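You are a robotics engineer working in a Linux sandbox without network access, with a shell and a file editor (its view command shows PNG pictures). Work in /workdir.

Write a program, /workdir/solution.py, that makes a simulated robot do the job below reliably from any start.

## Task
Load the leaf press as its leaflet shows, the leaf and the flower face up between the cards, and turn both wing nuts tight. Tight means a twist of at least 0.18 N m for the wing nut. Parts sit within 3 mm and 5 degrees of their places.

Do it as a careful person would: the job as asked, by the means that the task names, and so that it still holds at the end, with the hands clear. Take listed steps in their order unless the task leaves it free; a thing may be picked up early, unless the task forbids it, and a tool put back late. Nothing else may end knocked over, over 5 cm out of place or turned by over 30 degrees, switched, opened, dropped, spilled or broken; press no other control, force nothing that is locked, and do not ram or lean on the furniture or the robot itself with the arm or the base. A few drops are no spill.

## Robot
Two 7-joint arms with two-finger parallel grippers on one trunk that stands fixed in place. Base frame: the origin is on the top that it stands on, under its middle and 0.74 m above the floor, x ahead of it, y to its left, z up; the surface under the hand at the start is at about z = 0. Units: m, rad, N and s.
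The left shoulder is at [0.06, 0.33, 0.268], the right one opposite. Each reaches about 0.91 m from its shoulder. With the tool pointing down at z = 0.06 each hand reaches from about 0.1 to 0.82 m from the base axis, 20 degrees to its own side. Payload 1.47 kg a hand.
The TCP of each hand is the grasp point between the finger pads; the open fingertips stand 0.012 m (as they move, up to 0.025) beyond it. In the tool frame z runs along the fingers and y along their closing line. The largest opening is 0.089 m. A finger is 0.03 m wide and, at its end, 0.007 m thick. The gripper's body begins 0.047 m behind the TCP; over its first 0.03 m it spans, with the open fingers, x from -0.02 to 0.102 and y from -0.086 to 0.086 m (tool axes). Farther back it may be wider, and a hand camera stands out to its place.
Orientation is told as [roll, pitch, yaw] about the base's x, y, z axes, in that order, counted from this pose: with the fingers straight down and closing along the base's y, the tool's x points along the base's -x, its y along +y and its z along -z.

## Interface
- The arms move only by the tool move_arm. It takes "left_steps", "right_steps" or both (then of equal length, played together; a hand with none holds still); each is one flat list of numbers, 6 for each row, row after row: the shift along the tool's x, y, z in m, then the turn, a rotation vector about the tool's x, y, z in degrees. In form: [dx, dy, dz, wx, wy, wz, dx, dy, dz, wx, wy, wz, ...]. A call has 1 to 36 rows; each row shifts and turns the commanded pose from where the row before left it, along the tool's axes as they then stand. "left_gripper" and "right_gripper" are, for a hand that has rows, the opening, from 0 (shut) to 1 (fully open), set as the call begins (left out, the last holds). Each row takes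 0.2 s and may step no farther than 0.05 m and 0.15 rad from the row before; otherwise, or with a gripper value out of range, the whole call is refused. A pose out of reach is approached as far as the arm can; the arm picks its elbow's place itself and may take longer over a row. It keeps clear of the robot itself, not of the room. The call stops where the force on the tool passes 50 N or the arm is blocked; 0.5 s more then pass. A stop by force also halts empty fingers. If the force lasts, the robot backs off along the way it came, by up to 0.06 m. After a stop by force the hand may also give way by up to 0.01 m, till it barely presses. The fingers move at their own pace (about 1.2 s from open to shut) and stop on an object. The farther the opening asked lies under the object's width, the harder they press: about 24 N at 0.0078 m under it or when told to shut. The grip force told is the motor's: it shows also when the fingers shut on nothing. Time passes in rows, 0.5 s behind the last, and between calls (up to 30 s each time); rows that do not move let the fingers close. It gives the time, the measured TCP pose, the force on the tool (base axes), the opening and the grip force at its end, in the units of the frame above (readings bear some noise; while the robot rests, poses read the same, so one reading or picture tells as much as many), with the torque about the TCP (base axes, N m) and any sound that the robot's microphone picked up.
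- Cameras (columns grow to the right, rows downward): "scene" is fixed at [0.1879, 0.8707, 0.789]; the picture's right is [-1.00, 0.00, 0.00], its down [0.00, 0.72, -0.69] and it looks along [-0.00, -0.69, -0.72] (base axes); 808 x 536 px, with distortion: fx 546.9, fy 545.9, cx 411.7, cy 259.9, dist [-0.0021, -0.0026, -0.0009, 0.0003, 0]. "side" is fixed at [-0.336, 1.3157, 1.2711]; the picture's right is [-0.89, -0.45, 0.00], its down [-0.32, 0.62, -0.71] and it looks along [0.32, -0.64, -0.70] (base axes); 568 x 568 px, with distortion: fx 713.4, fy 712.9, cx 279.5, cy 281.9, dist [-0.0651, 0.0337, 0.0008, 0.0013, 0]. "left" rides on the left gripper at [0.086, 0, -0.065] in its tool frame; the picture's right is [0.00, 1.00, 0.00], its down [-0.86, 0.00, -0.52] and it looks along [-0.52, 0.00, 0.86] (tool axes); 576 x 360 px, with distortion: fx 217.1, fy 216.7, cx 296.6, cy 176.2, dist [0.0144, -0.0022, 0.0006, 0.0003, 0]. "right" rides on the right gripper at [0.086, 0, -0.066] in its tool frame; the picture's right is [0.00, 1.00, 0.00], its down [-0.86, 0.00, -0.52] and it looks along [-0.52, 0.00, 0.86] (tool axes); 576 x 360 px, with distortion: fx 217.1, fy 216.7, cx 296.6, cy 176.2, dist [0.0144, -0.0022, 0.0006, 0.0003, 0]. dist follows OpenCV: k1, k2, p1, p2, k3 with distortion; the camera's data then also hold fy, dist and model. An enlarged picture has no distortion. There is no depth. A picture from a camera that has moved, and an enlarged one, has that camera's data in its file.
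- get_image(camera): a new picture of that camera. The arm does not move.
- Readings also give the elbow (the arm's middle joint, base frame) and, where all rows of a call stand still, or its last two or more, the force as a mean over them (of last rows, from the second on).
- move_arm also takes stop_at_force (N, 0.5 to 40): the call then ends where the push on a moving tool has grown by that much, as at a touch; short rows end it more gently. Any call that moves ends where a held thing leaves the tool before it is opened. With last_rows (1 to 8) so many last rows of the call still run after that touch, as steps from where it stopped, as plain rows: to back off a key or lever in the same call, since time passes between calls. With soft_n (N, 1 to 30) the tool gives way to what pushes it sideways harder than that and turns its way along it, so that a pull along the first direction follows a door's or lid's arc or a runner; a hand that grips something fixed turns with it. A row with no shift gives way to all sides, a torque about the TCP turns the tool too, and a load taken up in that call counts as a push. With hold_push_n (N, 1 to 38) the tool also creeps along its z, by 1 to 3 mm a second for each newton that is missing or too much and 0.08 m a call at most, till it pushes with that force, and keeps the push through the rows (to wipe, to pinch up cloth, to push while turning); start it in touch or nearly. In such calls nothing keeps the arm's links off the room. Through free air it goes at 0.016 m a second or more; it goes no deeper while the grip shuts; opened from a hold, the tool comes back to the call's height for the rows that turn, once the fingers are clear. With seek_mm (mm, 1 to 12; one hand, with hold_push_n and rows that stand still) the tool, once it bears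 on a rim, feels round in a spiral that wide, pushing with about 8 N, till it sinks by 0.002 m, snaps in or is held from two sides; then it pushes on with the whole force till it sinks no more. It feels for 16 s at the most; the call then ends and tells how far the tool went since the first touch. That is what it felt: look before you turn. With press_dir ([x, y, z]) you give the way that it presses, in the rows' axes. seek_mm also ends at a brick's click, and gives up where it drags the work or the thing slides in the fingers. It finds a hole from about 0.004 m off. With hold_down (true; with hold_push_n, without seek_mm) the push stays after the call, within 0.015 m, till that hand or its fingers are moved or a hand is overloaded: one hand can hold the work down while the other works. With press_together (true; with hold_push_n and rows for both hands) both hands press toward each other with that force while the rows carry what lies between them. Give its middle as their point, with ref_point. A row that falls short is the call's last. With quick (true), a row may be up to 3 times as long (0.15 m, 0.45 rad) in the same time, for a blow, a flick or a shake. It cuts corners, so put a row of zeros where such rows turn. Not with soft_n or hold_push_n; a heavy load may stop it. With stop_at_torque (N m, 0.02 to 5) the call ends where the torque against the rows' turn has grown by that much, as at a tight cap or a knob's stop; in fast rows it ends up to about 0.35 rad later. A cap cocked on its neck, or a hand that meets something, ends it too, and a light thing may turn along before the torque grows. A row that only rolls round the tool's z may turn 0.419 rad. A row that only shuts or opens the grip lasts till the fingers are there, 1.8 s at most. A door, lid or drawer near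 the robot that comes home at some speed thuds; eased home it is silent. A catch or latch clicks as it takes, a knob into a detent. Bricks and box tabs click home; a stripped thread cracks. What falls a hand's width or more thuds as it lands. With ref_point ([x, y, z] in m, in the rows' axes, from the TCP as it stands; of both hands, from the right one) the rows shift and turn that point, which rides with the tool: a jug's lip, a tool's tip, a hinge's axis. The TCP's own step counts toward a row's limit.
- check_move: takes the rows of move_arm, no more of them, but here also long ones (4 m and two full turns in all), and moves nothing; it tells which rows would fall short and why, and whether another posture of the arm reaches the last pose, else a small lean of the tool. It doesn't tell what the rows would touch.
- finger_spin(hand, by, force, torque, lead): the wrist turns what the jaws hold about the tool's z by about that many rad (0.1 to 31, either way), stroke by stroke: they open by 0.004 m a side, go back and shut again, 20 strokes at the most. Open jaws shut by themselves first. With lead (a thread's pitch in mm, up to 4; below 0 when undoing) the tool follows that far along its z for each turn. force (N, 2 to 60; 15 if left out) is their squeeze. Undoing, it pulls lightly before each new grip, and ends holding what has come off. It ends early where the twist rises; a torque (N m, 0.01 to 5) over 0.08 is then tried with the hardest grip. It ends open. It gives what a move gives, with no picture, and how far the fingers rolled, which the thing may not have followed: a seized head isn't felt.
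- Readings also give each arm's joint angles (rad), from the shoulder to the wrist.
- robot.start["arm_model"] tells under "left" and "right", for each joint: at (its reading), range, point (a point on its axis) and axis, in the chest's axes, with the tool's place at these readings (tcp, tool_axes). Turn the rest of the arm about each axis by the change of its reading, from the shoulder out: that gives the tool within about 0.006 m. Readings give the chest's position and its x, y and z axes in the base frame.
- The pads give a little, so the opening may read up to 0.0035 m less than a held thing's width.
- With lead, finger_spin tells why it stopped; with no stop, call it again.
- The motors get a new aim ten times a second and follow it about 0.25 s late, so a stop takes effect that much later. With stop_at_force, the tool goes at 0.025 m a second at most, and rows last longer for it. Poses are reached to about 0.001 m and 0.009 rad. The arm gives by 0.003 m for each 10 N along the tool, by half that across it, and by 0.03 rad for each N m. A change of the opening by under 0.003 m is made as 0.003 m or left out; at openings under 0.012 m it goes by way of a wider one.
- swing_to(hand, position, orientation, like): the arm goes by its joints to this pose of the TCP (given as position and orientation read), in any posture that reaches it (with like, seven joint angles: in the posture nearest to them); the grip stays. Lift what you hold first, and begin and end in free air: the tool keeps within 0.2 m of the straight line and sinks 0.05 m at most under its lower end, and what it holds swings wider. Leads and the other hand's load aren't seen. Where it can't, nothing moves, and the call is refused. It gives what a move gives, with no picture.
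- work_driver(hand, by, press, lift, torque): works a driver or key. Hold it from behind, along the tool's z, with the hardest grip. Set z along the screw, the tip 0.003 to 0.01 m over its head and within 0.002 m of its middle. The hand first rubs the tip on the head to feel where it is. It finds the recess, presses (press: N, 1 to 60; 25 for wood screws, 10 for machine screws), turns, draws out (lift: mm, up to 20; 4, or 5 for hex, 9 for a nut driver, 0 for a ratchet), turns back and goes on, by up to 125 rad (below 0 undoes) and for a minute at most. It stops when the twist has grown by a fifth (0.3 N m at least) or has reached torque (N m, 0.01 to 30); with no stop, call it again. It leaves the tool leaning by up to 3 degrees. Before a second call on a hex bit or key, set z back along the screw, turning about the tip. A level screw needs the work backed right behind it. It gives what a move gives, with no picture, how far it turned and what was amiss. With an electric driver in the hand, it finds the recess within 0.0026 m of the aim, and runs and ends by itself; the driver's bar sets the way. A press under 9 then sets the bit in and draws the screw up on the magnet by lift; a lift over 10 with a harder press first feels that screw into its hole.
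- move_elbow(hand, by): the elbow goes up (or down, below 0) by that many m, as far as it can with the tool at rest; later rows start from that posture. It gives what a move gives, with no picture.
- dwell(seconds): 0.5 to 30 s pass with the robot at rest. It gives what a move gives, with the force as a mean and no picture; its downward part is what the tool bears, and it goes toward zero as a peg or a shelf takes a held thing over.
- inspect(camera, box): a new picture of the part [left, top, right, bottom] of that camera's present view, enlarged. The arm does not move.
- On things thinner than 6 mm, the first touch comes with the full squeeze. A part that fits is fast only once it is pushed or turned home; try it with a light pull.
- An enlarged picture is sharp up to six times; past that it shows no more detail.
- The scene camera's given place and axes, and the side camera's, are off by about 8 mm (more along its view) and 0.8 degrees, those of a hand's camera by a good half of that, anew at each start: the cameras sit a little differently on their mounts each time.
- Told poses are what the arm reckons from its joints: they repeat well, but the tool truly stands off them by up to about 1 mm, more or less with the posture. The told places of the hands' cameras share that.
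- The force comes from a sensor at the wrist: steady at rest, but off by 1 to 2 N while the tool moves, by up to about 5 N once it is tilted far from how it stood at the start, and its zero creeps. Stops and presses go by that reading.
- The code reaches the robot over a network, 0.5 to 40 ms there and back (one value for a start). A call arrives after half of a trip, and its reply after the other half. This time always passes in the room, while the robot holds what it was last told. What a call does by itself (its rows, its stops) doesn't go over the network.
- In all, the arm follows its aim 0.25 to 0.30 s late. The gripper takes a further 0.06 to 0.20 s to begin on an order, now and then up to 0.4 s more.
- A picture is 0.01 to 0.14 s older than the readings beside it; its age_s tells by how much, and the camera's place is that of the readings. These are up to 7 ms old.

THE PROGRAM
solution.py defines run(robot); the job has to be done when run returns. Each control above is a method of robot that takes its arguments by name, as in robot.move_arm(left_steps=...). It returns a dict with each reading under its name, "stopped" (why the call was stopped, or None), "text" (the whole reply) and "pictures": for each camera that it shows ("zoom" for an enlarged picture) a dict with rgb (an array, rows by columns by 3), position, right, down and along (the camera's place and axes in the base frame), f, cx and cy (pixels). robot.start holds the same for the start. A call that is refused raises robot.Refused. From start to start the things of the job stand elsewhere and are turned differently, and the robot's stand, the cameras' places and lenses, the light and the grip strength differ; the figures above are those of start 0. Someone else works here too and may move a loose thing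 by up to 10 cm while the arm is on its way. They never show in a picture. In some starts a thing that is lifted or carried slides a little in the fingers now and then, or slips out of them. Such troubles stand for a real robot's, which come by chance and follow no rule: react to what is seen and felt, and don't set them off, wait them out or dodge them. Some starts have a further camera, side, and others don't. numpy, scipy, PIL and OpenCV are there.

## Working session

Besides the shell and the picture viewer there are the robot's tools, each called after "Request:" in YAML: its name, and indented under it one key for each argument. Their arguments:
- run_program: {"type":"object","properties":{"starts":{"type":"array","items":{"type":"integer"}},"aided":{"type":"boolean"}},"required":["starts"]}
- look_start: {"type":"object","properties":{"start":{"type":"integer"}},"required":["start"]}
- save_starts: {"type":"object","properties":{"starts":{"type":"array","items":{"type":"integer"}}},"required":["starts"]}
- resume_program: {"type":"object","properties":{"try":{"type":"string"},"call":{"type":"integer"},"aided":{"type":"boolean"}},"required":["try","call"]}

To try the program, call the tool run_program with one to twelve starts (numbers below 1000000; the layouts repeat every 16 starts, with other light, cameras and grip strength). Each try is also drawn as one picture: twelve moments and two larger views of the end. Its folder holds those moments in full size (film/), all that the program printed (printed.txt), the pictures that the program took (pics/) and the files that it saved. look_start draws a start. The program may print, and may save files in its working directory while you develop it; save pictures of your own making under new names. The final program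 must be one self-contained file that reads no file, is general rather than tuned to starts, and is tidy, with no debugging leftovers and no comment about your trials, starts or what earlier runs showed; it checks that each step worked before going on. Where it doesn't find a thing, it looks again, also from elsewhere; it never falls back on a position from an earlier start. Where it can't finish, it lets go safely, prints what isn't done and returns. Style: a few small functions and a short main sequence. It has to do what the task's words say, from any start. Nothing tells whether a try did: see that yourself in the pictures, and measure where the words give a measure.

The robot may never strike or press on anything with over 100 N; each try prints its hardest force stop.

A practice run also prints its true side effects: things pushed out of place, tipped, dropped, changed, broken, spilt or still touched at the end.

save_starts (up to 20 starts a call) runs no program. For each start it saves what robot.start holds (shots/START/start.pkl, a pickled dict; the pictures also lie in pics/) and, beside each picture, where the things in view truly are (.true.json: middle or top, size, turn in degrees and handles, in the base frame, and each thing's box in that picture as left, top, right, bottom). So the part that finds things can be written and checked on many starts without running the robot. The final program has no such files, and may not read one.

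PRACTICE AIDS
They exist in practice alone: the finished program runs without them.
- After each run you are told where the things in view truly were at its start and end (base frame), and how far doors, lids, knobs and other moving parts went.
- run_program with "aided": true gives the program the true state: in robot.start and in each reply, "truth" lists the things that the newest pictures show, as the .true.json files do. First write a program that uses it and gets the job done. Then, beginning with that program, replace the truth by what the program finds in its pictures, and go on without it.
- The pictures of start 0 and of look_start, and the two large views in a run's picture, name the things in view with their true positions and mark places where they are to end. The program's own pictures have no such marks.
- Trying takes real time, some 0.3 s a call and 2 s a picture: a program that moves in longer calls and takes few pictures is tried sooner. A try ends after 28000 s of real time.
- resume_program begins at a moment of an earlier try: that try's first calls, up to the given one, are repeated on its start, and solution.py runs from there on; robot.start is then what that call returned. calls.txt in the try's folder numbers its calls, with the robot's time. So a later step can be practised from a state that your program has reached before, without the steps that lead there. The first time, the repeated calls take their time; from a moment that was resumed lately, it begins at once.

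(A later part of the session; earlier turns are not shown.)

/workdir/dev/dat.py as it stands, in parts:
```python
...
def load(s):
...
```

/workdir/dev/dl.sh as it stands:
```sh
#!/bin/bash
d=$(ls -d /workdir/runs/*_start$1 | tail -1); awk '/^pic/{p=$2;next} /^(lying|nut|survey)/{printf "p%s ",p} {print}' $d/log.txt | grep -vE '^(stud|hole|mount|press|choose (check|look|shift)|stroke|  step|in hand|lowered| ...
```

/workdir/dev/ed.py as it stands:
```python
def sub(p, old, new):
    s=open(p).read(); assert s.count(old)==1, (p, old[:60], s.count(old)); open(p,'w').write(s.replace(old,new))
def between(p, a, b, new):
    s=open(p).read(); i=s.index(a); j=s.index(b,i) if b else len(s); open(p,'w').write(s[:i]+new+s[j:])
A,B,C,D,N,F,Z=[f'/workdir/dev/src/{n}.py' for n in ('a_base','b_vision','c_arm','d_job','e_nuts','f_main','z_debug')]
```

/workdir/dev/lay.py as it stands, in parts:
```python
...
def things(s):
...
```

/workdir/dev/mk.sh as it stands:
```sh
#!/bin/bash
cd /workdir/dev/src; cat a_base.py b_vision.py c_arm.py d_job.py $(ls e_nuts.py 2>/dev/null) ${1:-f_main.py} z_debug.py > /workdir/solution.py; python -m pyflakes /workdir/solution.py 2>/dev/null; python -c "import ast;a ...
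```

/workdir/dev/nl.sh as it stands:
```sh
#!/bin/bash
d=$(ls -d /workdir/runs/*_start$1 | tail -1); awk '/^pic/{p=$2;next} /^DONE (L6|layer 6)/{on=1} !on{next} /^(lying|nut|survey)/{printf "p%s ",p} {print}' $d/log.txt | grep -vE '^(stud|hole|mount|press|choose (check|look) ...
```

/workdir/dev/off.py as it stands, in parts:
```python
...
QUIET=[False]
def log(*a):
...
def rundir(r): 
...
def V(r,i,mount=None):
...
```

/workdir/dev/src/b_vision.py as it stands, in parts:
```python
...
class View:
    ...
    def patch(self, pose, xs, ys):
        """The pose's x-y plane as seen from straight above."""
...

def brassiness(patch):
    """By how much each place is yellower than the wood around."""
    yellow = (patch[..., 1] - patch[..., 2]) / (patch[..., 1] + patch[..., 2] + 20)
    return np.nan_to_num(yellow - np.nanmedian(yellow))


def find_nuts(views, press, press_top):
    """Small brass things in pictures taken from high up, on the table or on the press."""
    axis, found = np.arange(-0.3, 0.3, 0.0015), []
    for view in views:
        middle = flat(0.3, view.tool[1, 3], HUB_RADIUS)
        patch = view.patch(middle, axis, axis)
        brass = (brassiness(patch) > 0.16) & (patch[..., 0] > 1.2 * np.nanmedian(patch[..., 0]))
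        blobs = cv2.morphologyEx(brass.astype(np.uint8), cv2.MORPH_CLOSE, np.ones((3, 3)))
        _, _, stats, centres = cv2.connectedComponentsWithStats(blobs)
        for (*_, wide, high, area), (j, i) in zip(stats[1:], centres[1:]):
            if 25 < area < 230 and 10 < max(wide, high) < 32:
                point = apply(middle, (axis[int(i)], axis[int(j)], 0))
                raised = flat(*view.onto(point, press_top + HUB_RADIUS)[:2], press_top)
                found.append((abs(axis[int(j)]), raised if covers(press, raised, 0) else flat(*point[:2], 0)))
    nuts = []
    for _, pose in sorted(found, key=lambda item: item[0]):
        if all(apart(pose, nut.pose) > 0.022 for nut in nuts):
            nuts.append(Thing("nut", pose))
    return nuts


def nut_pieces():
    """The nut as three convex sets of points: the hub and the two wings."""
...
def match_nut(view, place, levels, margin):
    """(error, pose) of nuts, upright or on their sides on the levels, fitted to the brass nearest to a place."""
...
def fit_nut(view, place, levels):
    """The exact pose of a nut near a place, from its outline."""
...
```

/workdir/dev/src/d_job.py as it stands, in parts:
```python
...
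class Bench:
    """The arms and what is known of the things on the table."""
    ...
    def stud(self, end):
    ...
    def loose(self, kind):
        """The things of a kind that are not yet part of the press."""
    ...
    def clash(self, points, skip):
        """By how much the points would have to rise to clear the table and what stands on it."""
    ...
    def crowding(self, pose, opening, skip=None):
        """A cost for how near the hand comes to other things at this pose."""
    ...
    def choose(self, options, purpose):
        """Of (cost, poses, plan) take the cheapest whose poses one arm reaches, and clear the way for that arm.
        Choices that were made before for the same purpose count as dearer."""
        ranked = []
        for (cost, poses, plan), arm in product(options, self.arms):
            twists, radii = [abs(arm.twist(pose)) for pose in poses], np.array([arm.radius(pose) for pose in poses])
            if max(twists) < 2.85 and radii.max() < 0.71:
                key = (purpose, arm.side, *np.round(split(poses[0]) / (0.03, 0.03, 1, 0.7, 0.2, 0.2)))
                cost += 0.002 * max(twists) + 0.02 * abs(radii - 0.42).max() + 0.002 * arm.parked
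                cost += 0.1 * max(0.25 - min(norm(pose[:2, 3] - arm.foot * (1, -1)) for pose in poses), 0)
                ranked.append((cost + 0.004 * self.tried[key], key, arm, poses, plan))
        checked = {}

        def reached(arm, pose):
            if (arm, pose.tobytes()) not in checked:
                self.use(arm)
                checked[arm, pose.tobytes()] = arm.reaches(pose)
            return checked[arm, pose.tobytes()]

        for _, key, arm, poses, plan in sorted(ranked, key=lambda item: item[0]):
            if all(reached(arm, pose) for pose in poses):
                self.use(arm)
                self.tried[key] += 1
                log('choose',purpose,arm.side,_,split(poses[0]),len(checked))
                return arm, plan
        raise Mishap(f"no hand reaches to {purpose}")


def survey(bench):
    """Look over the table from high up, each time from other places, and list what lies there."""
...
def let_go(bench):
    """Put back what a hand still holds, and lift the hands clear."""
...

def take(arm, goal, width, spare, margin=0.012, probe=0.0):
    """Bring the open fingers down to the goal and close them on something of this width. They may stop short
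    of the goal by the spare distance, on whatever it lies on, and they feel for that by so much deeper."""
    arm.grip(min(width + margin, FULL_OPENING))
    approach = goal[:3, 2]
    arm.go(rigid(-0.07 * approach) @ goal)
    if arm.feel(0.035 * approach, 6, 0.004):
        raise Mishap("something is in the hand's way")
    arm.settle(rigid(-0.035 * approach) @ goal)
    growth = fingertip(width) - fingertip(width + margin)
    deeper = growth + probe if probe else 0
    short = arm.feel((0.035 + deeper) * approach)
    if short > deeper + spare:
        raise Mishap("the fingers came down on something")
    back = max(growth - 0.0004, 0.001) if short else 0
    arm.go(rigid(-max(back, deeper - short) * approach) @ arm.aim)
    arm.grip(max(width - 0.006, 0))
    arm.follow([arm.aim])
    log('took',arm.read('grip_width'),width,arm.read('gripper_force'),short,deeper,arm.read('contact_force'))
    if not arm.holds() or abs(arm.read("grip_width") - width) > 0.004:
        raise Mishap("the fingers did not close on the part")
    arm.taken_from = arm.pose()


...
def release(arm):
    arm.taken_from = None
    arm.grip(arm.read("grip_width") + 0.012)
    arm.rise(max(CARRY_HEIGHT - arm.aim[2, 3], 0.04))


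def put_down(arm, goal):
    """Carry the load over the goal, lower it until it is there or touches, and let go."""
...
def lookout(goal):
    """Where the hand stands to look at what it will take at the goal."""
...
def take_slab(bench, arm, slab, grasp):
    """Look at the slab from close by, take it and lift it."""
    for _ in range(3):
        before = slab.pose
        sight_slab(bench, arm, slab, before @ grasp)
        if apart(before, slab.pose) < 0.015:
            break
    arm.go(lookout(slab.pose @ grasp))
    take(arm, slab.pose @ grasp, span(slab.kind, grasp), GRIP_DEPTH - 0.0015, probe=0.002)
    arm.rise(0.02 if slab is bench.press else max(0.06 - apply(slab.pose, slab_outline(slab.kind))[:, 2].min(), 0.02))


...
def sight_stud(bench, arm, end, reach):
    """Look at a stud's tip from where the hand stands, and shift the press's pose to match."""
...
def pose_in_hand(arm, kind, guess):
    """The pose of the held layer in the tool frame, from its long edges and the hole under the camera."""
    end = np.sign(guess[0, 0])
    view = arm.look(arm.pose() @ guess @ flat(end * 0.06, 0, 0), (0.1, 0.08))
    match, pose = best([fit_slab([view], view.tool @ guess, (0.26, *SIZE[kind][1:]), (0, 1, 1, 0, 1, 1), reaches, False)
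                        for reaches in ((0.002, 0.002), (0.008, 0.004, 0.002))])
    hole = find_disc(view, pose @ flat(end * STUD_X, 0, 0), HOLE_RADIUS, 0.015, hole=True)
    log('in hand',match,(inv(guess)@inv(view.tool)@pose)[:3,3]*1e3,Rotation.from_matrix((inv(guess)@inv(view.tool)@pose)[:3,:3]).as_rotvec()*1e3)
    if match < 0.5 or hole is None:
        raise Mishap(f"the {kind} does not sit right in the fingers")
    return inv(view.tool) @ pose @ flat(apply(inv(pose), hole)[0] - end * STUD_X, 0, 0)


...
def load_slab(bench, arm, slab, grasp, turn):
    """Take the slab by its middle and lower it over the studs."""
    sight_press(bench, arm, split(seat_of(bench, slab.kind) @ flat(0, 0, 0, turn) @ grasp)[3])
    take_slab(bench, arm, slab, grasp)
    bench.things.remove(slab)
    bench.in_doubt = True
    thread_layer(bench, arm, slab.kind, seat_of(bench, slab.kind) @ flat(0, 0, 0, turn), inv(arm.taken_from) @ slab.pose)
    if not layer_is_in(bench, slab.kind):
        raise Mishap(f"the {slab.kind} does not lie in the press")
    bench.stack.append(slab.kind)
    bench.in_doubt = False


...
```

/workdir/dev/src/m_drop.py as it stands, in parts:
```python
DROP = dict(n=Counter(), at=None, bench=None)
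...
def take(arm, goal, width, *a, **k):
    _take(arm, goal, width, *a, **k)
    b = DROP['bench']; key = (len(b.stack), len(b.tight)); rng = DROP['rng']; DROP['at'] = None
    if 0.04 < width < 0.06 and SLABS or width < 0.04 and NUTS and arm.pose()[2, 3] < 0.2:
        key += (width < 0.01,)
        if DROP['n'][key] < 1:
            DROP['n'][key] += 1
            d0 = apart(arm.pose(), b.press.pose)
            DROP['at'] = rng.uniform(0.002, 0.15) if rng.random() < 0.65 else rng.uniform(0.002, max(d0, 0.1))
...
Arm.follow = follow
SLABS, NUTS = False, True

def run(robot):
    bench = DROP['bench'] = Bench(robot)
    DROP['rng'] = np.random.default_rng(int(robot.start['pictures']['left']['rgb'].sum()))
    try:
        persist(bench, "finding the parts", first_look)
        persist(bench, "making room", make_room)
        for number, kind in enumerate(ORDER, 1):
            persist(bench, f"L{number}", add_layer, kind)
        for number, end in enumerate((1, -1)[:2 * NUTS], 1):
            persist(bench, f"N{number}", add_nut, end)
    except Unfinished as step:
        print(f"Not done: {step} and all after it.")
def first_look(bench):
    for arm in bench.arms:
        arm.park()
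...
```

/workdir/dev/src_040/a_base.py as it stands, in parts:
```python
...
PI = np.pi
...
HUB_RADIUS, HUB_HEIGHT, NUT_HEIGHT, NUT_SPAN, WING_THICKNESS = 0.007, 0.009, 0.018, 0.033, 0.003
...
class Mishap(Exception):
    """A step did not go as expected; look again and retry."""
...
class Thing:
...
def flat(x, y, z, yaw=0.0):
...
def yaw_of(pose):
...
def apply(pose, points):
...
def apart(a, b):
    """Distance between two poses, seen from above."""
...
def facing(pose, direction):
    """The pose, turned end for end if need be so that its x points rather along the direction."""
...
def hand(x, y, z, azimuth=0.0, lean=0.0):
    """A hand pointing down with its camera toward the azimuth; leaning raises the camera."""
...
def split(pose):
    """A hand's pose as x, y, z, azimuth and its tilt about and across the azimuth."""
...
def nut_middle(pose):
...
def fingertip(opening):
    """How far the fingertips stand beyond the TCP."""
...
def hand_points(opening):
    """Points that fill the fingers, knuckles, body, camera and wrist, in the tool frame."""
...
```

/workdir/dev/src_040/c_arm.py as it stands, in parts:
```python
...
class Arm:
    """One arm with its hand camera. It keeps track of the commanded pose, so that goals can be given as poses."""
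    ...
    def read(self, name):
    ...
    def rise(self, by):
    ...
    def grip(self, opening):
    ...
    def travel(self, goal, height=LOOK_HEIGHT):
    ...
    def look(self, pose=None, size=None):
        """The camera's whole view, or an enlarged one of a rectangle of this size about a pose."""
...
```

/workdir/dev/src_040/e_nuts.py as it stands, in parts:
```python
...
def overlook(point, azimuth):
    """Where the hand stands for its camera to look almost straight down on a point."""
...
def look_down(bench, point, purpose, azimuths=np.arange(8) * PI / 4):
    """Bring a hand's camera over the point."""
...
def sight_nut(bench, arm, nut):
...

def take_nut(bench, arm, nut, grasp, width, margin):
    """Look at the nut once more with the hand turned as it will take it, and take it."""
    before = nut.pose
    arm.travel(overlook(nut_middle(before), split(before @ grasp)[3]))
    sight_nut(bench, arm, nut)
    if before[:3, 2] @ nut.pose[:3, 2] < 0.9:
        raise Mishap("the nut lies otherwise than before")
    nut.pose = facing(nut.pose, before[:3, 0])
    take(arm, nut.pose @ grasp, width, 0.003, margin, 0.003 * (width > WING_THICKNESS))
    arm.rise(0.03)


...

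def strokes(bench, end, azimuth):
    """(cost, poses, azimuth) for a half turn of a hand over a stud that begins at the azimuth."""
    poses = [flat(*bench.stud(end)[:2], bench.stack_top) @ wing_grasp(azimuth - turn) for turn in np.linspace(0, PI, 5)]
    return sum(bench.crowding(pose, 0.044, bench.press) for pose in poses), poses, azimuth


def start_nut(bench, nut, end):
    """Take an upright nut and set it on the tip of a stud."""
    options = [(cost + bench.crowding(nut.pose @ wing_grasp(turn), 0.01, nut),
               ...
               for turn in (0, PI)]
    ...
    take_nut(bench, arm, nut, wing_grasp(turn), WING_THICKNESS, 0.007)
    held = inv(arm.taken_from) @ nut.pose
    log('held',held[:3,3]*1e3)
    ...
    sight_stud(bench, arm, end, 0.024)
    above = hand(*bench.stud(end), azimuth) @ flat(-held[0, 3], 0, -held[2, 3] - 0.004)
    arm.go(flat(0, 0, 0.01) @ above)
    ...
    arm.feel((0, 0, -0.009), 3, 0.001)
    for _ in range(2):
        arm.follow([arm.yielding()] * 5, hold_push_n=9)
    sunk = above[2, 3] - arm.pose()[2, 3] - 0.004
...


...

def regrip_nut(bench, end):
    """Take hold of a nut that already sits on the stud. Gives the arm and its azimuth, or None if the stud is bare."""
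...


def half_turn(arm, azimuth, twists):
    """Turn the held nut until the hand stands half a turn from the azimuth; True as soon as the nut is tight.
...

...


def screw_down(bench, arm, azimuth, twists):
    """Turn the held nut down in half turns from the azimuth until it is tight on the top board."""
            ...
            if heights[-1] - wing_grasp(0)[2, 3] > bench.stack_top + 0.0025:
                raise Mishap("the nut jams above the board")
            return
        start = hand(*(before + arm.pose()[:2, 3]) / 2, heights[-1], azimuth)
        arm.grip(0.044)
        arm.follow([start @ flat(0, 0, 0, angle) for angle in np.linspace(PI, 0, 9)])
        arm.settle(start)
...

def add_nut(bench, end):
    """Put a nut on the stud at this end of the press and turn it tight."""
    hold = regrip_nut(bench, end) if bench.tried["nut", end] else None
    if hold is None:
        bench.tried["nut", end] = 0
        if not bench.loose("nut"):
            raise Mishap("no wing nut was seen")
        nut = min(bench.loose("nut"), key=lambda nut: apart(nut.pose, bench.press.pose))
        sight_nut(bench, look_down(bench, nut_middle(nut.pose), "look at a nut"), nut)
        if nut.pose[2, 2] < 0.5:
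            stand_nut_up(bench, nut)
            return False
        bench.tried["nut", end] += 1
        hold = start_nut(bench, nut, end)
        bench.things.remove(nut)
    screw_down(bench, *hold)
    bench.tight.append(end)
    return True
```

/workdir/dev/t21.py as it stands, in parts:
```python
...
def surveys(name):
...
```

View /workdir/dev/a.png

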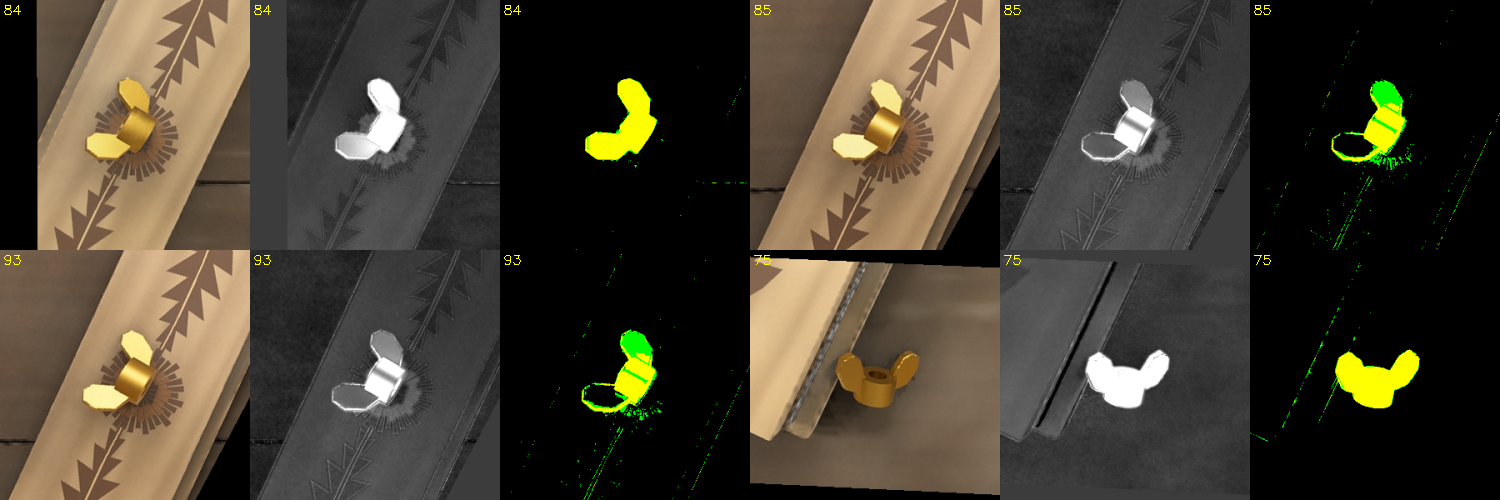

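```bash
cd /workdir/dev; cat > t28.py <<'E'
import off
from off import *
import re,random
QUIET[0]=True
old=brassiness
def new(patch):
    red,green,blue=np.moveaxis(patch,-1,0)
    yellow=(green-blue)/(green+blue+20); gleam=(2*green-red-blue)/(red+green+blue+30)
    return np.nan_to_num(np.maximum(yellow-np.nanmedian(yellow),2*(gleam-np.nanmedian(gleam))))
cases=[]
for d in sorted(glob.glob('/workdir/runs/0[234]*_start*')):
    r=d.split('/')[-1]
    if r<'029' or not glob.glob(d+'/log.txt'): continue
    n=0
    for l in open(d+'/log.txt'):
        if l.startswith('pic'): p=int(l.split()[1])
        if l.startswith('nut'):
            x=[float(a) for a in re.findall(r'-?\d+\.?\d*(?:e-?\d+)?',l)]
            if len(x)>4 and x[0]<0.3: cases.append((r,p,x))
random.seed(1); hi=[c for c in cases if c[2][3]>0.04]; lo=[c for c in cases if c[2][3]<0.04]
for group in ([c for c in hi if c[2][0]>0.2]+random.sample(hi,22),random.sample(lo,22)):
  out=[]
  for r,p,x in group:
    v=V(r,p); res=[]
    for f in (old,new):
        off.brassiness=f
        place=np.array([x[1],x[2],0.052 if x[3]>0.04 else 0.007])
        e,pose=min([fit for m in (0.11,0.06) for fit in match_nut(v,place,(0.045,) if x[3]>0.04 else (0,),m)],key=lambda i:i[0],default=(1,None))
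        res.append(e)
    out.append('%.2f>%.2f'%tuple(res))
  print(*out)
E
time python t28.py
```

```text
0.59>0.58 0.28>0.04 0.27>0.04 0.02>0.02 0.05>0.05 0.02>0.01 0.04>0.04 0.04>0.03 0.04>0.04 0.02>0.02 0.02>0.02 0.59>0.58 0.02>0.02 0.03>0.03 0.02>0.02 0.06>0.06 0.03>0.03 0.04>0.04 0.01>0.01 0.04>0.04 0.03>0.03 0.02>0.02 0.04>0.04 0.04>0.02 0.28>0.04
0.03>0.03 0.01>0.01 0.07>0.07 0.01>0.01 0.00>0.00 0.01>0.01 0.06>0.06 0.06>0.06 0.01>0.01 0.04>0.04 0.07>0.07 0.02>0.02 0.05>0.05 0.01>0.01 0.15>0.15 0.02>0.02 0.05>0.05 0.03>0.03 0.01>0.01 0.14>0.15 0.03>0.03 0.03>0.03
real	0m35.792s
user	0m34.858s
sys	0m0.479s
```

```bash
cd /workdir/dev; cp -r src src_042; python - <<'E'
from ed import *
between(B,'def brassiness','def find_nuts','''def brassiness(patch):
    """By how much each place is yellower than the wood around, be it in shade or gleaming."""
    red, green, blue = np.moveaxis(patch, -1, 0)
    deep, pale = (green - blue) / (green + blue + 20), 2 * (2 * green - red - blue) / (red + green + blue + 30)
    return np.nan_to_num(np.maximum(deep - np.nanmedian(deep), (pale - np.nanmedian(pale)) * (red > green)))


''')
sub(D,'''                key = (purpose, arm.side, *np.round(split(poses[0]) / (0.03, 0.03, 1, 0.7, 0.2, 0.2)))''','''                key = (purpose, *np.round(split(poses[0]) / (0.03, 0.03, 1, 0.7, 0.2, 0.2)))''')
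sub(D,"ranked.append((cost + 0.004 * self.tried[key], key, arm, poses, plan))","cost += 0.004 * self.tried[key] ** 2 + 0.001 * self.tried[purpose, arm]\n                ranked.append((cost, key, arm, poses, plan))")
sub(D,"                self.tried[key] += 1\n","                self.tried.update([key, (purpose, arm)])\n")
sub(D,'''def take(arm, goal, width, spare, margin=0.012, probe=0.0):
    """Bring the open fingers down to the goal and close them on something of this width. They may stop short
    of the goal by the spare distance, on whatever it lies on, and they feel for that by so much deeper."""''','''def take(arm, goal, width, spare, margin=0.012, probe=0.0, slack=0.004):
    """Bring the open fingers down to the goal and close them on something of this width, give or take the slack.
    They may stop short of the goal by the spare distance, on what it lies on, and they probe for that deeper."""''')
sub(D,"arm.grip(max(width - 0.006, 0))","arm.grip(max(width - slack - 0.002, 0))")
sub(D,'''abs(arm.read("grip_width") - width) > 0.004:''','''abs(arm.read("grip_width") - width) > slack:''')
sub(D,'''    if match < 0.5 or hole is None:
        raise Mishap(f"the {kind} does not sit right in the fingers")''','''    if match < 0.5 or hole is None or abs(pose[2, 0]) > 0.08:
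        raise Mishap(f"the {kind} does not sit right in the fingers")''')
sub(D,'''    for _ in range(3):
        held = pose_in_hand''','''    for _ in range(2):
        held = pose_in_hand''')
between(N,'def take_nut','def strokes','''def search_by_press(bench):
    """Look straight down at the press's sides and ends, where it may hide a nut from the survey."""
    corners = apply(bench.press.pose, [(0.1, 0.05, 0.08), (-0.1, -0.05, 0.08)])
    views = [look_down(bench, corner, "look beside the press").look() for corner in corners]
    bench.things += find_nuts(views, bench.press, bench.stack_top)


def is_upright(pose):
    return pose[2, 2] > 0.5


def wing_grasp(azimuth):
    """The hand's pose, in an upright nut's frame, with its fingers on the faces of the wings."""
    return hand(0, 0, HUB_HEIGHT + 0.0015 + fingertip(0.014), azimuth)


def tip_grasp(pose):
    """The hand's pose, in a lying nut's frame, with its camera on the wings' side and the far corners of
    its fingers on their tips."""
    wings = np.arctan2(pose[1, 2], pose[0, 2])
    return inv(pose) @ flat(*pose[:3, 3], wings) @ hand(0.0225, 0, fingertip(NUT_SPAN) - 0.0055)


def approach(bench, nut, grasp, opening):
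    """(cost, poses) for taking a nut like this; the cost is endless if the fingers find no room."""
    goal = nut.pose @ grasp
    blocked = bench.clash(apply(goal, hand_points(opening)), nut) > 0.0005
    return np.inf if blocked else bench.crowding(goal, opening, nut), [goal, overlook(nut_middle(nut.pose), split(goal)[3])]


def take_nut(bench, arm, nut, grasp, width, **manner):
    """Look at the nut once more with the hand turned as it will take it, and take it."""
    before = nut.pose
    arm.travel(overlook(nut_middle(before), split(before @ grasp)[3]))
    sight_nut(bench, arm, nut)
    if before[:3, 2] @ nut.pose[:3, 2] < 0.9:
        raise Mishap("the nut lies otherwise than before")
    nut.pose = facing(nut.pose, before[:3, 0])
    take(arm, nut.pose @ grasp, width, 0.003, **manner)
    arm.rise(0.03)


def on_board(bench, pose):
    """A nut's pose, shifted so that it rests on the middle of the top board."""
    low = apply(pose, np.vstack(nut_pieces()))[:, 2].min()
    return flat(*(bench.press.pose[:3, 3] - nut_middle(pose))[:2], bench.stack_top - low - 0.001) @ pose


def move_nut(bench, arm, nut, grasp, width, slack, place):
    take_nut(bench, arm, nut, grasp, width, margin=0.011, probe=0.003, slack=slack)
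    put_down(arm, place @ grasp)
    nut.pose = place


def tippings(bench, nut):
    """(cost, poses, plan) for taking a lying nut by its wing tips and tipping it onto its hub on the top board."""
    grasp = tip_grasp(nut.pose)
    cost, poses = approach(bench, nut, grasp, NUT_SPAN + 0.011)
    for azimuth in np.arange(12) * PI / 6:
        place = on_board(bench, hand(0, 0, 0, azimuth, 1.1) @ inv(grasp))
        yield (cost + bench.crowding(place @ grasp, NUT_SPAN, nut), poses + [place @ grasp, flat(0, 0, 0.04) @ place @ grasp],
               (move_nut, grasp, NUT_SPAN, 0.004, place))


def shiftings(bench, nut):
    """(cost, poses, plan) for taking a nut wherever the fingers find room, and laying it as it lies on the
    top board, turned so that it can be taken well."""
    points = apply(nut.pose, np.vstack(nut_pieces()))
    azimuths = np.r_[yaw_of(nut.pose) + np.arange(4) * PI / 2, yaw_of(bench.press.pose) + np.arange(12) * PI / 6]
    places = [on_board(bench, flat(0, 0, 0, turn) @ nut.pose) for turn in np.arange(8) * PI / 4]
    for azimuth, aside in product(azimuths, (0, 0.006, -0.006, 0.011, -0.011)):
        frame = flat(*nut_middle(nut.pose)[:2], points[:, 2].min(), azimuth)
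        across = apply(inv(frame), points)[:, 1]
        width = np.ptp(across)
        grasp = inv(nut.pose) @ frame @ hand(aside, across.min() + width / 2, 0.0015 + fingertip(width))
        cost, poses = approach(bench, nut, grasp, width + 0.011)
        cost += 0.04 + abs(aside) + 0.01 * abs(np.sin(2 * (azimuth - yaw_of(nut.pose))))
        for place in places:
            next_grasp = wing_grasp(0) if is_upright(place) else tip_grasp(place)
            yield (cost + 0.01 * (1 - place[0, 2]), poses + [place @ grasp, place @ next_grasp],
                   (move_nut, grasp, width, 0.012, place))


''')
between(N,'def start_nut','    held = inv(arm.taken_from)','''def startings(bench, nut, end):
    """(cost, poses, plan) for taking an upright nut to the stud at this end of the press."""
    for turn, azimuth in product((0, PI), np.arange(16) * PI / 8):
        cost, poses = approach(bench, nut, wing_grasp(turn), 0.01)
        stroke_cost, stroke, _ = strokes(bench, end, azimuth)
        yield (cost + stroke_cost, poses + [overlook(bench.stud(end), azimuth - PI / 2), *stroke],
               (fit_on, wing_grasp(turn), end, azimuth))


def fit_on(bench, arm, nut, grasp, end, azimuth):
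    """Take an upright nut, set it on the tip of a stud and screw it down."""
    take_nut(bench, arm, nut, grasp, WING_THICKNESS, margin=0.007)
''')
sub(N,'''    above = hand(*bench.stud(end), azimuth)''','''    bench.in_doubt = True
    above = hand(*bench.stud(end), azimuth)''')
sub(N,'''    arm.taken_from = None
    return arm, azimuth, []
''','''    arm.taken_from = None
    bench.things.remove(nut)
    screw_down(bench, arm, end, azimuth, [])
''')
between(N,'def regrip_nut','def half_turn','''def sits_on(bench, end):
    """The pose of the nut that sits on the stud at this end, if there is one."""
    nut = Thing("nut", flat(*bench.stud(end)[:2], bench.stack_top))
    arm = look_down(bench, bench.stud(end), "look at a stud")
    try:
        sight_nut(bench, arm, nut)
    except Mishap:
        return None
    with suppress(Mishap):
        sight_stud(bench, arm, end, 0.02)
    return nut.pose if apart(nut.pose, flat(*bench.stud(end))) < 0.009 and is_upright(nut.pose) else None


def screw_on(bench, end, pose):
    """Take hold of a nut that already sits on its stud, and screw it down."""
    bench.press.pose = flat(*(pose[:3, 3] - bench.stud(end))[:2], 0) @ bench.press.pose
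    arm, azimuth = bench.choose([strokes(bench, end, yaw_of(pose) + turn) for turn in (0, PI)], "take a nut on its stud")
    goal = flat(*bench.stud(end)[:2], bench.stack_top) @ wing_grasp(azimuth)
    arm.travel(lookout(goal))
    take(arm, goal, WING_THICKNESS, 0.009, 0.007)
    arm.taken_from = None
    screw_down(bench, arm, end, azimuth, [0.0])


''')
sub(N,"def screw_down(bench, arm, azimuth, twists):","def screw_down(bench, arm, end, azimuth, twists):")
sub(N,'''                raise Mishap("the nut jams above the board")
            return
''','''                raise Mishap("the nut jams above the board")
            bench.tight.append(end)
            bench.in_doubt = False
            return
''')
between(N,'def add_nut',None,'''def add_nut(bench, end):
    """Work toward a nut sitting tight on the stud at this end of the press."""
    pose = sits_on(bench, end) if bench.in_doubt else None
    if pose is not None:
        screw_on(bench, end, pose)
        return True
    bench.in_doubt = False
    if not bench.loose("nut"):
        search_by_press(bench)
    if not bench.loose("nut"):
        raise Mishap("no wing nut was seen")
    nut = min(bench.loose("nut"), key=lambda nut: apart(nut.pose, bench.press.pose))
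    sight_nut(bench, look_down(bench, nut_middle(nut.pose), "look at a nut"), nut)
    options = [*shiftings(bench, nut), *(startings(bench, nut, end) if is_upright(nut.pose) else tippings(bench, nut))]
    arm, (action, *details) = bench.choose(options, f"take nut {len(bench.tight) + 1}")
    log('action',action.__name__,*details[1:-1])
    action(bench, arm, nut, *details)
    return end in bench.tight
''')
sub(D,"if max(twists) < 2.85 and radii.max() < 0.71:","if cost < np.inf and max(twists) < 2.85 and radii.max() < 0.71:")
E
sed -i 's/|lowered|action|held/|lowered|held/' nl.sh
cat > t29.py <<'E'
import off
from off import *
import time,types
QUIET[0]=True
new=brassiness
def old(patch):
    yellow = (patch[..., 1] - patch[..., 2]) / (patch[..., 1] + patch[..., 2] + 20)
    return np.nan_to_num(yellow - np.nanmedian(yellow))
from t21 import surveys
for d in sorted(glob.glob('/workdir/runs/0[34][02]_start*')):
    r=d.split('/')[-1]
    try: cp=pickle.load(open(d+'/cp_0_0.pkl','rb'))
    except: continue
    M={a['side']:a['mount'] for a in cp['arms']}
    S=list(surveys(r)); 
    for ids in S[:1]+(S[1:7] if r>'041' else []):
        views=[V(r,i) for i in ids]
        for v in views: v.arm.mount=M[v.arm.side]
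        res=[]
        for f in (old,new):
            off.brassiness=f
            res.append(sorted((int(n.pose[0,3]*100),int(n.pose[1,3]*100)) for n in find_nuts(views,Thing('base',cp['press']),0.045) if abs(n.pose[1,3]-cp['press'][1,3])<0.33))
        if len(res[0])!=len(res[1]): print(r,ids[0],*res)
E
python t29.py
```

```text
(no output)
```

```bash
cd /workdir/dev; cat > t30.py <<'E'
from off import *
import time
def fake(path):
    d=pickle.load(open(path,'rb')); b=Bench.__new__(Bench); b.__dict__.update(d); b.things=[Thing(*t) for t in d['things']]; b.press=Thing('base',d['press']); b.arms=[]
    b.tried=Counter()
    for s in d['arms']:
        a=Arm.__new__(Arm); a.__dict__.update(s); a.reaches=lambda p:True; a.park=lambda:None; b.arms.append(a)
    return b
if __name__=='__main__':
  for r,i,pl in (('042_start88',86,(0.288,-0.043,0.007)),('042_start89',80,(0.342,0.068,0.007)),('042_start91',114,(0.252,-0.121,0.007)),('042_start92',74,(0.28,-0.136,0.007)),('042_start92',82,(0.354,-0.297,0.007)),('042_start92',84,(0.192,-0.146,0.052)),('042_start92',100,(0.18,-0.13,0.052)),('042_start89',71,(0.405,0.07,0.007))):
    b=fake(rundir(r)+'/cp_6_0.pkl'); nut=Thing('nut',fit_nut(V(r,i),np.array(pl),(0,) if pl[2]<0.03 else (0.045,))); b.things=[nut]
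    t=time.time(); options=[*shiftings(b,nut),*(startings(b,nut,1) if is_upright(nut.pose) else tippings(b,nut))]
    arm,(action,*d)=b.choose(options,'x'); print('   ',action.__name__,d[1:3],len(options),sum(o[0]<np.inf for o in options),d[-1][:3,2:].T.ravel() if action is move_nut else '',round(time.time()-t,1))
E
python t30.py
```

```text
nut 0.1262 [ 0.2884 -0.0469  0.007 ] -165.8 [-0.2456  0.9694  0.    ]
choose x left 0.06074 [ 0.2888 -0.0378  0.0261 -0.7444 -0.      0.    ] 4
    move_nut [np.float64(0.03018763265548735), 0.012] 652 48 [ 0.9694  0.2456  0.      0.1957 -0.0484  0.051 ] 0.4
nut 0.03814 [0.34   0.0589 0.007 ] 158.7 [0.3628 0.9319 0.    ]
choose x left 0.0484 [ 0.3432  0.0672  0.0266 -0.3713 -0.      0.    ] 4
    move_nut [np.float64(0.017800000000000038), 0.012] 652 384 [ 0.9319 -0.3628  0.      0.22    0.1494  0.051 ] 0.5
nut 0.04281 [ 0.2596 -0.1249  0.007 ] -142.3 [-0.6121  0.7908  0.    ]
choose x left 0.05911 [ 0.2589 -0.1142  0.0266 -2.4829 -0.     -0.    ] 4
    move_nut [np.float64(0.017800000000000038), 0.012] 652 128 [ 0.992  -0.1263  0.      0.1402 -0.0762  0.051 ] 0.4
nut 0.2111 [ 0.29   -0.1374  0.007 ] 87.26 [-0.9989  0.0479  0.    ]
choose x left 0.07367 [ 0.283  -0.1304  0.0264 -2.0136 -0.      0.    ] 4
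    move_nut [np.float64(0.02400925475308119), 0.012] 652 32 [ 0.9989 -0.0479  0.      0.1871 -0.1477  0.051 ] 0.4
nut 0.007645 [ 0.3622 -0.2979  0.007 ] 84.95 [-0.9961  0.088   0.    ]
choose x right 0.04986 [ 0.3533 -0.2971  0.0266 -1.6589 -0.     -0.    ] 4
    move_nut [np.float64(0.017800000000000038), 0.012] 652 652 [ 0.9961 -0.088   0.      0.1871 -0.1475  0.051 ] 0.5
nut 0.05542 [ 0.1932 -0.1462  0.052 ] 149.1 [-0.5129 -0.8585  0.    ]
choose x left 0.02159 [ 0.1817 -0.1655  0.071  -2.1093 -0.     -0.    ] 4
    move_nut [0.033, 0.004] 652 652 [ 0.     -0.4536  0.8912  0.1941 -0.1449  0.0472] 0.5
nut 0.0145 [ 0.1808 -0.1321  0.045 ] 93.64 [0. 0. 1.]
choose x left 0.01131 [ 0.1808 -0.1321  0.0808 -1.5072 -0.     -0.    ] 8
    fit_on [1, np.float64(0.39269908169872414)] 672 672  0.7
nut 0.02522 [0.4057 0.0703 0.    ] 98.07 [0. 0. 1.]
choose x left 0.00666 [ 0.4057  0.0703  0.0358 -1.4299 -0.     -0.    ] 8
    fit_on [1, np.float64(0.7853981633974483)] 672 672  0.7
```

```bash
cd /workdir/dev; python - <<'E'
from ed import *
M='/workdir/dev/src/m_drop.py'
sub(M,"        if DROP['n'][key] < 1:","        if DROP['n'][key] < 1 + (0.01 < width < 0.04):")
sub(M,"SLABS, NUTS = False, True","SLABS, NUTS = False, True\nTRIES = 16")
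sub(M,"    except Unfinished as step:\n        print(f\"Not done: {step} and all after it.\")\n","    except Unfinished as step:\n        print(f\"Not done: {step} and all after it.\")\n    let_go(bench)\n")
E
./mk.sh m_drop.py
```

```text
(no output)
```

Request:
run_program:
  starts: [93,94,107]
  aided: true

```text
start 93: the program crashed; ended at 206 s after 116 calls; force stops 0; side effects: none; picture: runs/043_start93/film.png
truly, at the start (base frame, m): press base middle [0.191, -0.161, 0.027], turned -179.0 degrees; corrugated card middle [0.207, 0.047, 0.016], turned -18.0 degrees; leaf blotter middle [0.275, -0.369, 0.016], turned -2.0 degrees; corrugated card middle [0.234, 0.128, 0.016], turned -18.0 degrees; flower blotter middle [0.179, -0.035, 0.016], turned -18.0 degrees; corrugated card middle [0.279, -0.283, 0.016], turned -2.0 degrees; top board middle [0.335, 0.348, 0.006], turned 169.0 degrees; wing nut middle [0.403, -0.029, 0.007], turned -169.0 degrees; wing nut middle [0.333, -0.17, 0.007], turned -40.0 degrees; short slatted rest middle [0.277, -0.326, 0.007], turned -92.0 degrees; root brew flagon middle [0.377, -0.575, 0.068], turned -90.0 degrees; airlock bell middle [0.252, -0.525, 0.016], turned -90.0 degrees; leaf press leaflet middle [0.578, -0.136, 0.133], turned -85.0 degrees; long slatted rest middle [0.22, 0.088, 0.007], turned -108.0 degrees; yellow bung middle [0.262, -0.595, 0.014], turned -90.0 degrees; yellow airlock cap middle [0.417, -0.66, 0.006], turned -90.0 degrees
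truly, at the end (base frame, m): press base middle [0.17, -0.152, 0.027], turned 167.0 degrees; corrugated card middle [0.207, 0.047, 0.016], turned -18.0 degrees; leaf blotter middle [0.275, -0.369, 0.016], turned -2.0 degrees; corrugated card middle [0.234, 0.128, 0.016], turned -18.0 degrees; flower blotter middle [0.179, -0.035, 0.016], turned -18.0 degrees; corrugated card middle [0.279, -0.283, 0.016], turned -2.0 degrees; top board middle [0.335, 0.348, 0.006], turned 169.0 degrees; wing nut middle [0.403, -0.029, 0.007], turned -169.0 degrees; wing nut middle [0.333, -0.17, 0.007], turned -40.0 degrees; short slatted rest middle [0.277, -0.326, 0.007], turned -92.0 degrees; long slatted rest middle [0.22, 0.088, 0.007], turned -108.0 degrees; mesh screen middle [0.357, 0.669, 0.06], turned 0.0 degrees; mesh screen middle [0.357, 0.633, 0.06], turned 0.0 degrees; mesh screen middle [0.357, 0.597, 0.06], turned 0.0 degrees; mesh screen middle [0.357, 0.561, 0.06], turned 0.0 degrees; screen stand middle [0.357, 0.615, 0.018], turned -90.0 degrees
Traceback (most recent call last):
  File "solution.py", line 1547, in run
    persist(bench, "making room", make_room)
    ~~~~~~~^^^^^^^^^^^^^^^^^^^^^^^^^^^^^^^^^
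  File "solution.py", line 865, in persist
    checkpoint(bench)
    ~~~~~~~~~~^^^^^^^
  File "solution.py", line 1586, in checkpoint
    pickle.dump(d,open('cp_%d_%d.pkl'%(len(bench.stack),len(bench.tight)),'wb'))
    ~~~~~~~~~~~^^^^^^^^^^^^^^^^^^^^^^^^^^^^^^^^^^^^^^^^^^^^^^^^^^^^^^^^^^^^^^^^^
_pickle.PicklingError: Can't pickle <class '<run_path>.Arm'>: import of module '<run_path>' failed

start 94: the program crashed; ended at 224 s after 136 calls; force stops 0; side effects: none; picture: runs/043_start94/film.png
truly, at the start (base frame, m): press base middle [0.272, 0.047, 0.027], turned -92.0 degrees; corrugated card middle [0.339, 0.314, 0.016], turned 0.0 degrees; leaf blotter middle [0.221, -0.212, 0.016], turned -11.0 degrees; corrugated card middle [0.34, 0.4, 0.016], turned 0.0 degrees; flower blotter middle [0.339, 0.228, 0.016], turned 0.0 degrees; corrugated card middle [0.237, -0.127, 0.016], turned -11.0 degrees; top board middle [0.403, 0.533, 0.019], turned -125.0 degrees; wing nut middle [0.355, 0.117, 0.007], turned -133.0 degrees; wing nut middle [0.383, 0.0, 0.007], turned 137.0 degrees; long slatted rest middle [0.339, 0.357, 0.007], turned -90.0 degrees; leaf press leaflet middle [0.587, 0.146, 0.133], turned -80.0 degrees; short slatted rest middle [0.229, -0.17, 0.007], turned -101.0 degrees; root brew flagon middle [0.377, -0.375, 0.068], turned -90.0 degrees; airlock bell middle [0.252, -0.325, 0.016], turned -90.0 degrees
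truly, at the end (base frame, m): press base middle [0.272, 0.047, 0.027], turned -92.0 degrees; corrugated card middle [0.339, 0.314, 0.016], turned 0.0 degrees; leaf blotter middle [0.221, -0.212, 0.016], turned -11.0 degrees; corrugated card middle [0.34, 0.4, 0.016], turned 0.0 degrees; flower blotter middle [0.339, 0.228, 0.016], turned 0.0 degrees; corrugated card middle [0.273, 0.047, 0.018], turned 88.0 degrees; top board middle [0.403, 0.533, 0.019], turned -125.0 degrees; wing nut middle [0.355, 0.117, 0.007], turned -133.0 degrees; wing nut middle [0.383, 0.0, 0.007], turned 137.0 degrees; short slatted rest middle [0.229, -0.17, 0.007], turned -101.0 degrees; mesh screen middle [0.357, 0.761, 0.06], turned 0.0 degrees; leaf press leaflet middle [0.587, 0.146, 0.133], turned -80.0 degrees; long slatted rest middle [0.339, 0.357, 0.007], turned -90.0 degrees; screen stand middle [0.357, 0.815, 0.018], turned -90.0 degrees; airlock bell middle [0.252, -0.325, 0.016], turned -90.0 degrees; root brew flagon middle [0.377, -0.375, 0.068], turned -90.0 degrees
Traceback (most recent call last):
  File "solution.py", line 1549, in run
    persist(bench, f"L{number}", add_layer, kind)
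    ~~~~~~~^^^^^^^^^^^^^^^^^^^^^^^^^^^^^^^^^^^^^^
  File "solution.py", line 865, in persist
    checkpoint(bench)
    ~~~~~~~~~~^^^^^^^
  File "solution.py", line 1586, in checkpoint
    pickle.dump(d,open('cp_%d_%d.pkl'%(len(bench.stack),len(bench.tight)),'wb'))
    ~~~~~~~~~~~^^^^^^^^^^^^^^^^^^^^^^^^^^^^^^^^^^^^^^^^^^^^^^^^^^^^^^^^^^^^^^^^^
_pickle.PicklingError: Can't pickle <class '<run_path>.Arm'>: import of module '<run_path>' failed

start 107: the program crashed; ended at 878 s after 496 calls; force stops 0; side effects: none; picture: runs/043_start107/film.png
truly, at the start (base frame, m): press base middle [0.196, -0.077, 0.027], turned 111.0 degrees; corrugated card middle [0.224, 0.185, 0.016], turned -9.0 degrees; leaf blotter middle [0.25, -0.355, 0.016], turned 6.0 degrees; corrugated card middle [0.238, 0.27, 0.016], turned -9.0 degrees; flower blotter middle [0.21, 0.1, 0.016], turned -9.0 degrees; corrugated card middle [0.241, -0.27, 0.016], turned 6.0 degrees; top board middle [0.234, 0.372, 0.02], turned 175.0 degrees; wing nut middle [0.334, -0.087, 0.007], turned -50.0 degrees; wing nut middle [0.319, -0.144, 0.007], turned 7.0 degrees; leaf press leaflet middle [0.556, -0.135, 0.133], turned -85.0 degrees; root brew flagon middle [0.327, -0.525, 0.068], turned -90.0 degrees; short slatted rest middle [0.245, -0.312, 0.007], turned -84.0 degrees; long slatted rest middle [0.231, 0.227, 0.007], turned -99.0 degrees; airlock bell middle [0.202, -0.475, 0.016], turned -90.0 degrees; yellow airlock cap middle [0.367, -0.61, 0.006], turned -90.0 degrees; yellow bung middle [0.212, -0.545, 0.014], turned -90.0 degrees
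truly, at the end (base frame, m): press base middle [0.196, -0.077, 0.027], turned 111.0 degrees; corrugated card middle [0.224, 0.193, 0.016], turned 172.0 degrees; leaf blotter middle [0.25, -0.355, 0.016], turned 6.0 degrees; corrugated card middle [0.238, 0.27, 0.016], turned -9.0 degrees; flower blotter middle [0.21, 0.1, 0.016], turned -9.0 degrees; corrugated card middle [0.196, -0.077, 0.018], turned 111.0 degrees; top board middle [0.234, 0.372, 0.02], turned 175.0 degrees; wing nut middle [0.359, -0.081, 0.009], turned -91.0 degrees; wing nut middle [0.366, -0.119, 0.009], turned -2.0 degrees; short slatted rest middle [0.245, -0.312, 0.007], turned -84.0 degrees; long slatted rest middle [0.231, 0.227, 0.007], turned -99.0 degrees; leaf press leaflet middle [0.556, -0.135, 0.133], turned -85.0 degrees; airlock bell middle [0.202, -0.475, 0.016], turned -90.0 degrees; drying safe leaflet middle [0.571, 0.9, 0.133], turned -90.0 degrees
Traceback (most recent call last):
  File "solution.py", line 1549, in run
    persist(bench, f"L{number}", add_layer, kind)
    ~~~~~~~^^^^^^^^^^^^^^^^^^^^^^^^^^^^^^^^^^^^^^
  File "solution.py", line 865, in persist
    checkpoint(bench)
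    ~~~~~~~~~~^^^^^^^
  File "solution.py", line 1586, in checkpoint
    pickle.dump(d,open('cp_%d_%d.pkl'%(len(bench.stack),len(bench.tight)),'wb'))
    ~~~~~~~~~~~^^^^^^^^^^^^^^^^^^^^^^^^^^^^^^^^^^^^^^^^^^^^^^^^^^^^^^^^^^^^^^^^^
_pickle.PicklingError: Can't pickle <class '<run_path>.Arm'>: import of module '<run_path>' failed
```

```bash
cd /workdir/dev; python - <<'E'
from ed import *
sub(D,"self.tried[purpose, arm]","self.tried[purpose, arm.side]")
sub(D,"(purpose, arm)])","(purpose, arm.side)])")
E
./mk.sh m_drop.py; C=150 ./dl.sh 107; ./lg.sh 107 | grep '^ \*' | grep -v asked | cut -c1-120
```

```text
p16 survey
DONE finding the parts 134.8 163.3
DONE making room 134.8 163.3
choose take layer 1 left 0.015 [ 0.222 0.184 0.032 -0.157 -0. 0. ] 6
p20 lying card 0.982 [0.223 0.184 0.018 ] 170.7 [-0.083 -0.423] err(-0 -0 0) tilt 0
took 0.055 0.056 20.7 0 0.004 [-0.3 0.2 0.1]
MISHAP L1 the left arm : the held thing left the tool
p26 survey
check base 0.544 0.032 [-0.640 -0.002 0.153 ]
p30 lying card 0.973 [ 0.245 -0.071 0.014] -72.84 [ 0.487 -18.934] err(0 -0 -1) tilt 20
choose take layer 1 left 0.079 [ 0.208 -0.082 0.040 -1.271 -0. -0. ] 3
pushed 0.000 0 [0.026 0.008 0. ]
p32 lying card 0.950 [ 0.267 -0.067 0.011] -73.42 [ -0.396 -15.988] err(-1 -0 -1) tilt 17
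choose take layer 1 left 0.085 [ 0.228 -0.078 0.040 -1.281 -0. 0. ] 3
pushed 0.000 0 [0.026 0.008 0. ]
p34 lying card 0.919 [ 0.267 -0.067 0.004] -73.66 [0.465 0.314] err(-0 -0 1) tilt 0
choose take layer 1 left 0.063 [ 0.267 -0.067 0.029 -1.285 -0. 0. ] 3
drawn [0.043 0.012 0. ] [-1.9 0.1 4.8]
p36 lying card 0.906 [ 0.310 -0.055 0.004] -73.57 [ 0.076 -0.738] err(-0 -1 0) tilt 0
choose take layer 1 right 0.008 [ 0.311 -0.055 0.019 1.857 0.012 0.001] 4
p40 lying card 0.937 [ 0.310 -0.055 0.004] -73.59 [-0.065 0.045] err(-0 -1 0) tilt 0
took 0.055 0.056 21.4 0.004 0.004 [0.2 0.1 2.4]
MISHAP L1 the right arm : the held thing left the tool
p46 survey
check base 0.607 0.018 [ 1.050 -0.029 1.817]
p50 lying card 0.883 [ 0.241 -0.076 0.016] 111.7 [ 1.091 25.652] err(-0 -1 -0) tilt 26
choose take layer 1 right 0.084 [ 0.206 -0.090 0.041 1.949 -0. 0. ] 3
pushed -0.000 0 [0.026 0.010 0. ]
p52 lying card 0.55
MISHAP L1 the card is not where it was
p58 survey
p60 lying card 0.991 [ 0.322 -0.061 0.003] 85.09 [-0.122 0.238] err(-0 -1 -0) tilt 0
choose take layer 1 right 0.014 [ 0.325 -0.031 0.018 1.485 0.004 0.002] 2
grasp 0.03 7.017e-15
p62 lying card 0.982 [ 0.323 -0.061 0.004] 85.06 [ 0.080 -0.104] err(0 -1 0) tilt 0
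took 0.055 0.056 21 0.004 0.004 [0.3 -0.1 -0.2]
MISHAP L1 the right arm : the held thing left the tool
p68 survey
choose take layer 1 right 0.013 [ 0.24 -0.272 0.032 0.104 -0. 0. ] 4
p72 lying card 0.928 [ 0.240 -0.27 0.018] 6.225 [-0.083 -0.173] err(-0 -0 0) tilt 0
took 0.055 0.056 21.4 0 0.004 [0 0 -0.1]
check card 0.973 0.299 [0.407 0.115 0.661]
DONE L1 782.2 877.8
 * 227.1 left [ 0.1957 -0.0762  0.0862 -1.2046 -0.005   0.002 ] [-0.2 0 0.4] elb 0.5549 stopped in row 16 (left hand): t
 * 448.8 right [ 0.196  -0.0777  0.0856  1.9286  0.002   0.    ] [0.1 0.1 -0.4] elb 0.5601 stopped in row 7 (right hand)
 * 736.2 right [ 0.2528  0.1816  0.0398 -0.1586  0.007  -0.    ] [-0.2 -0.6 1.3] elb 0.498 stopped in row 19 (right hand
```

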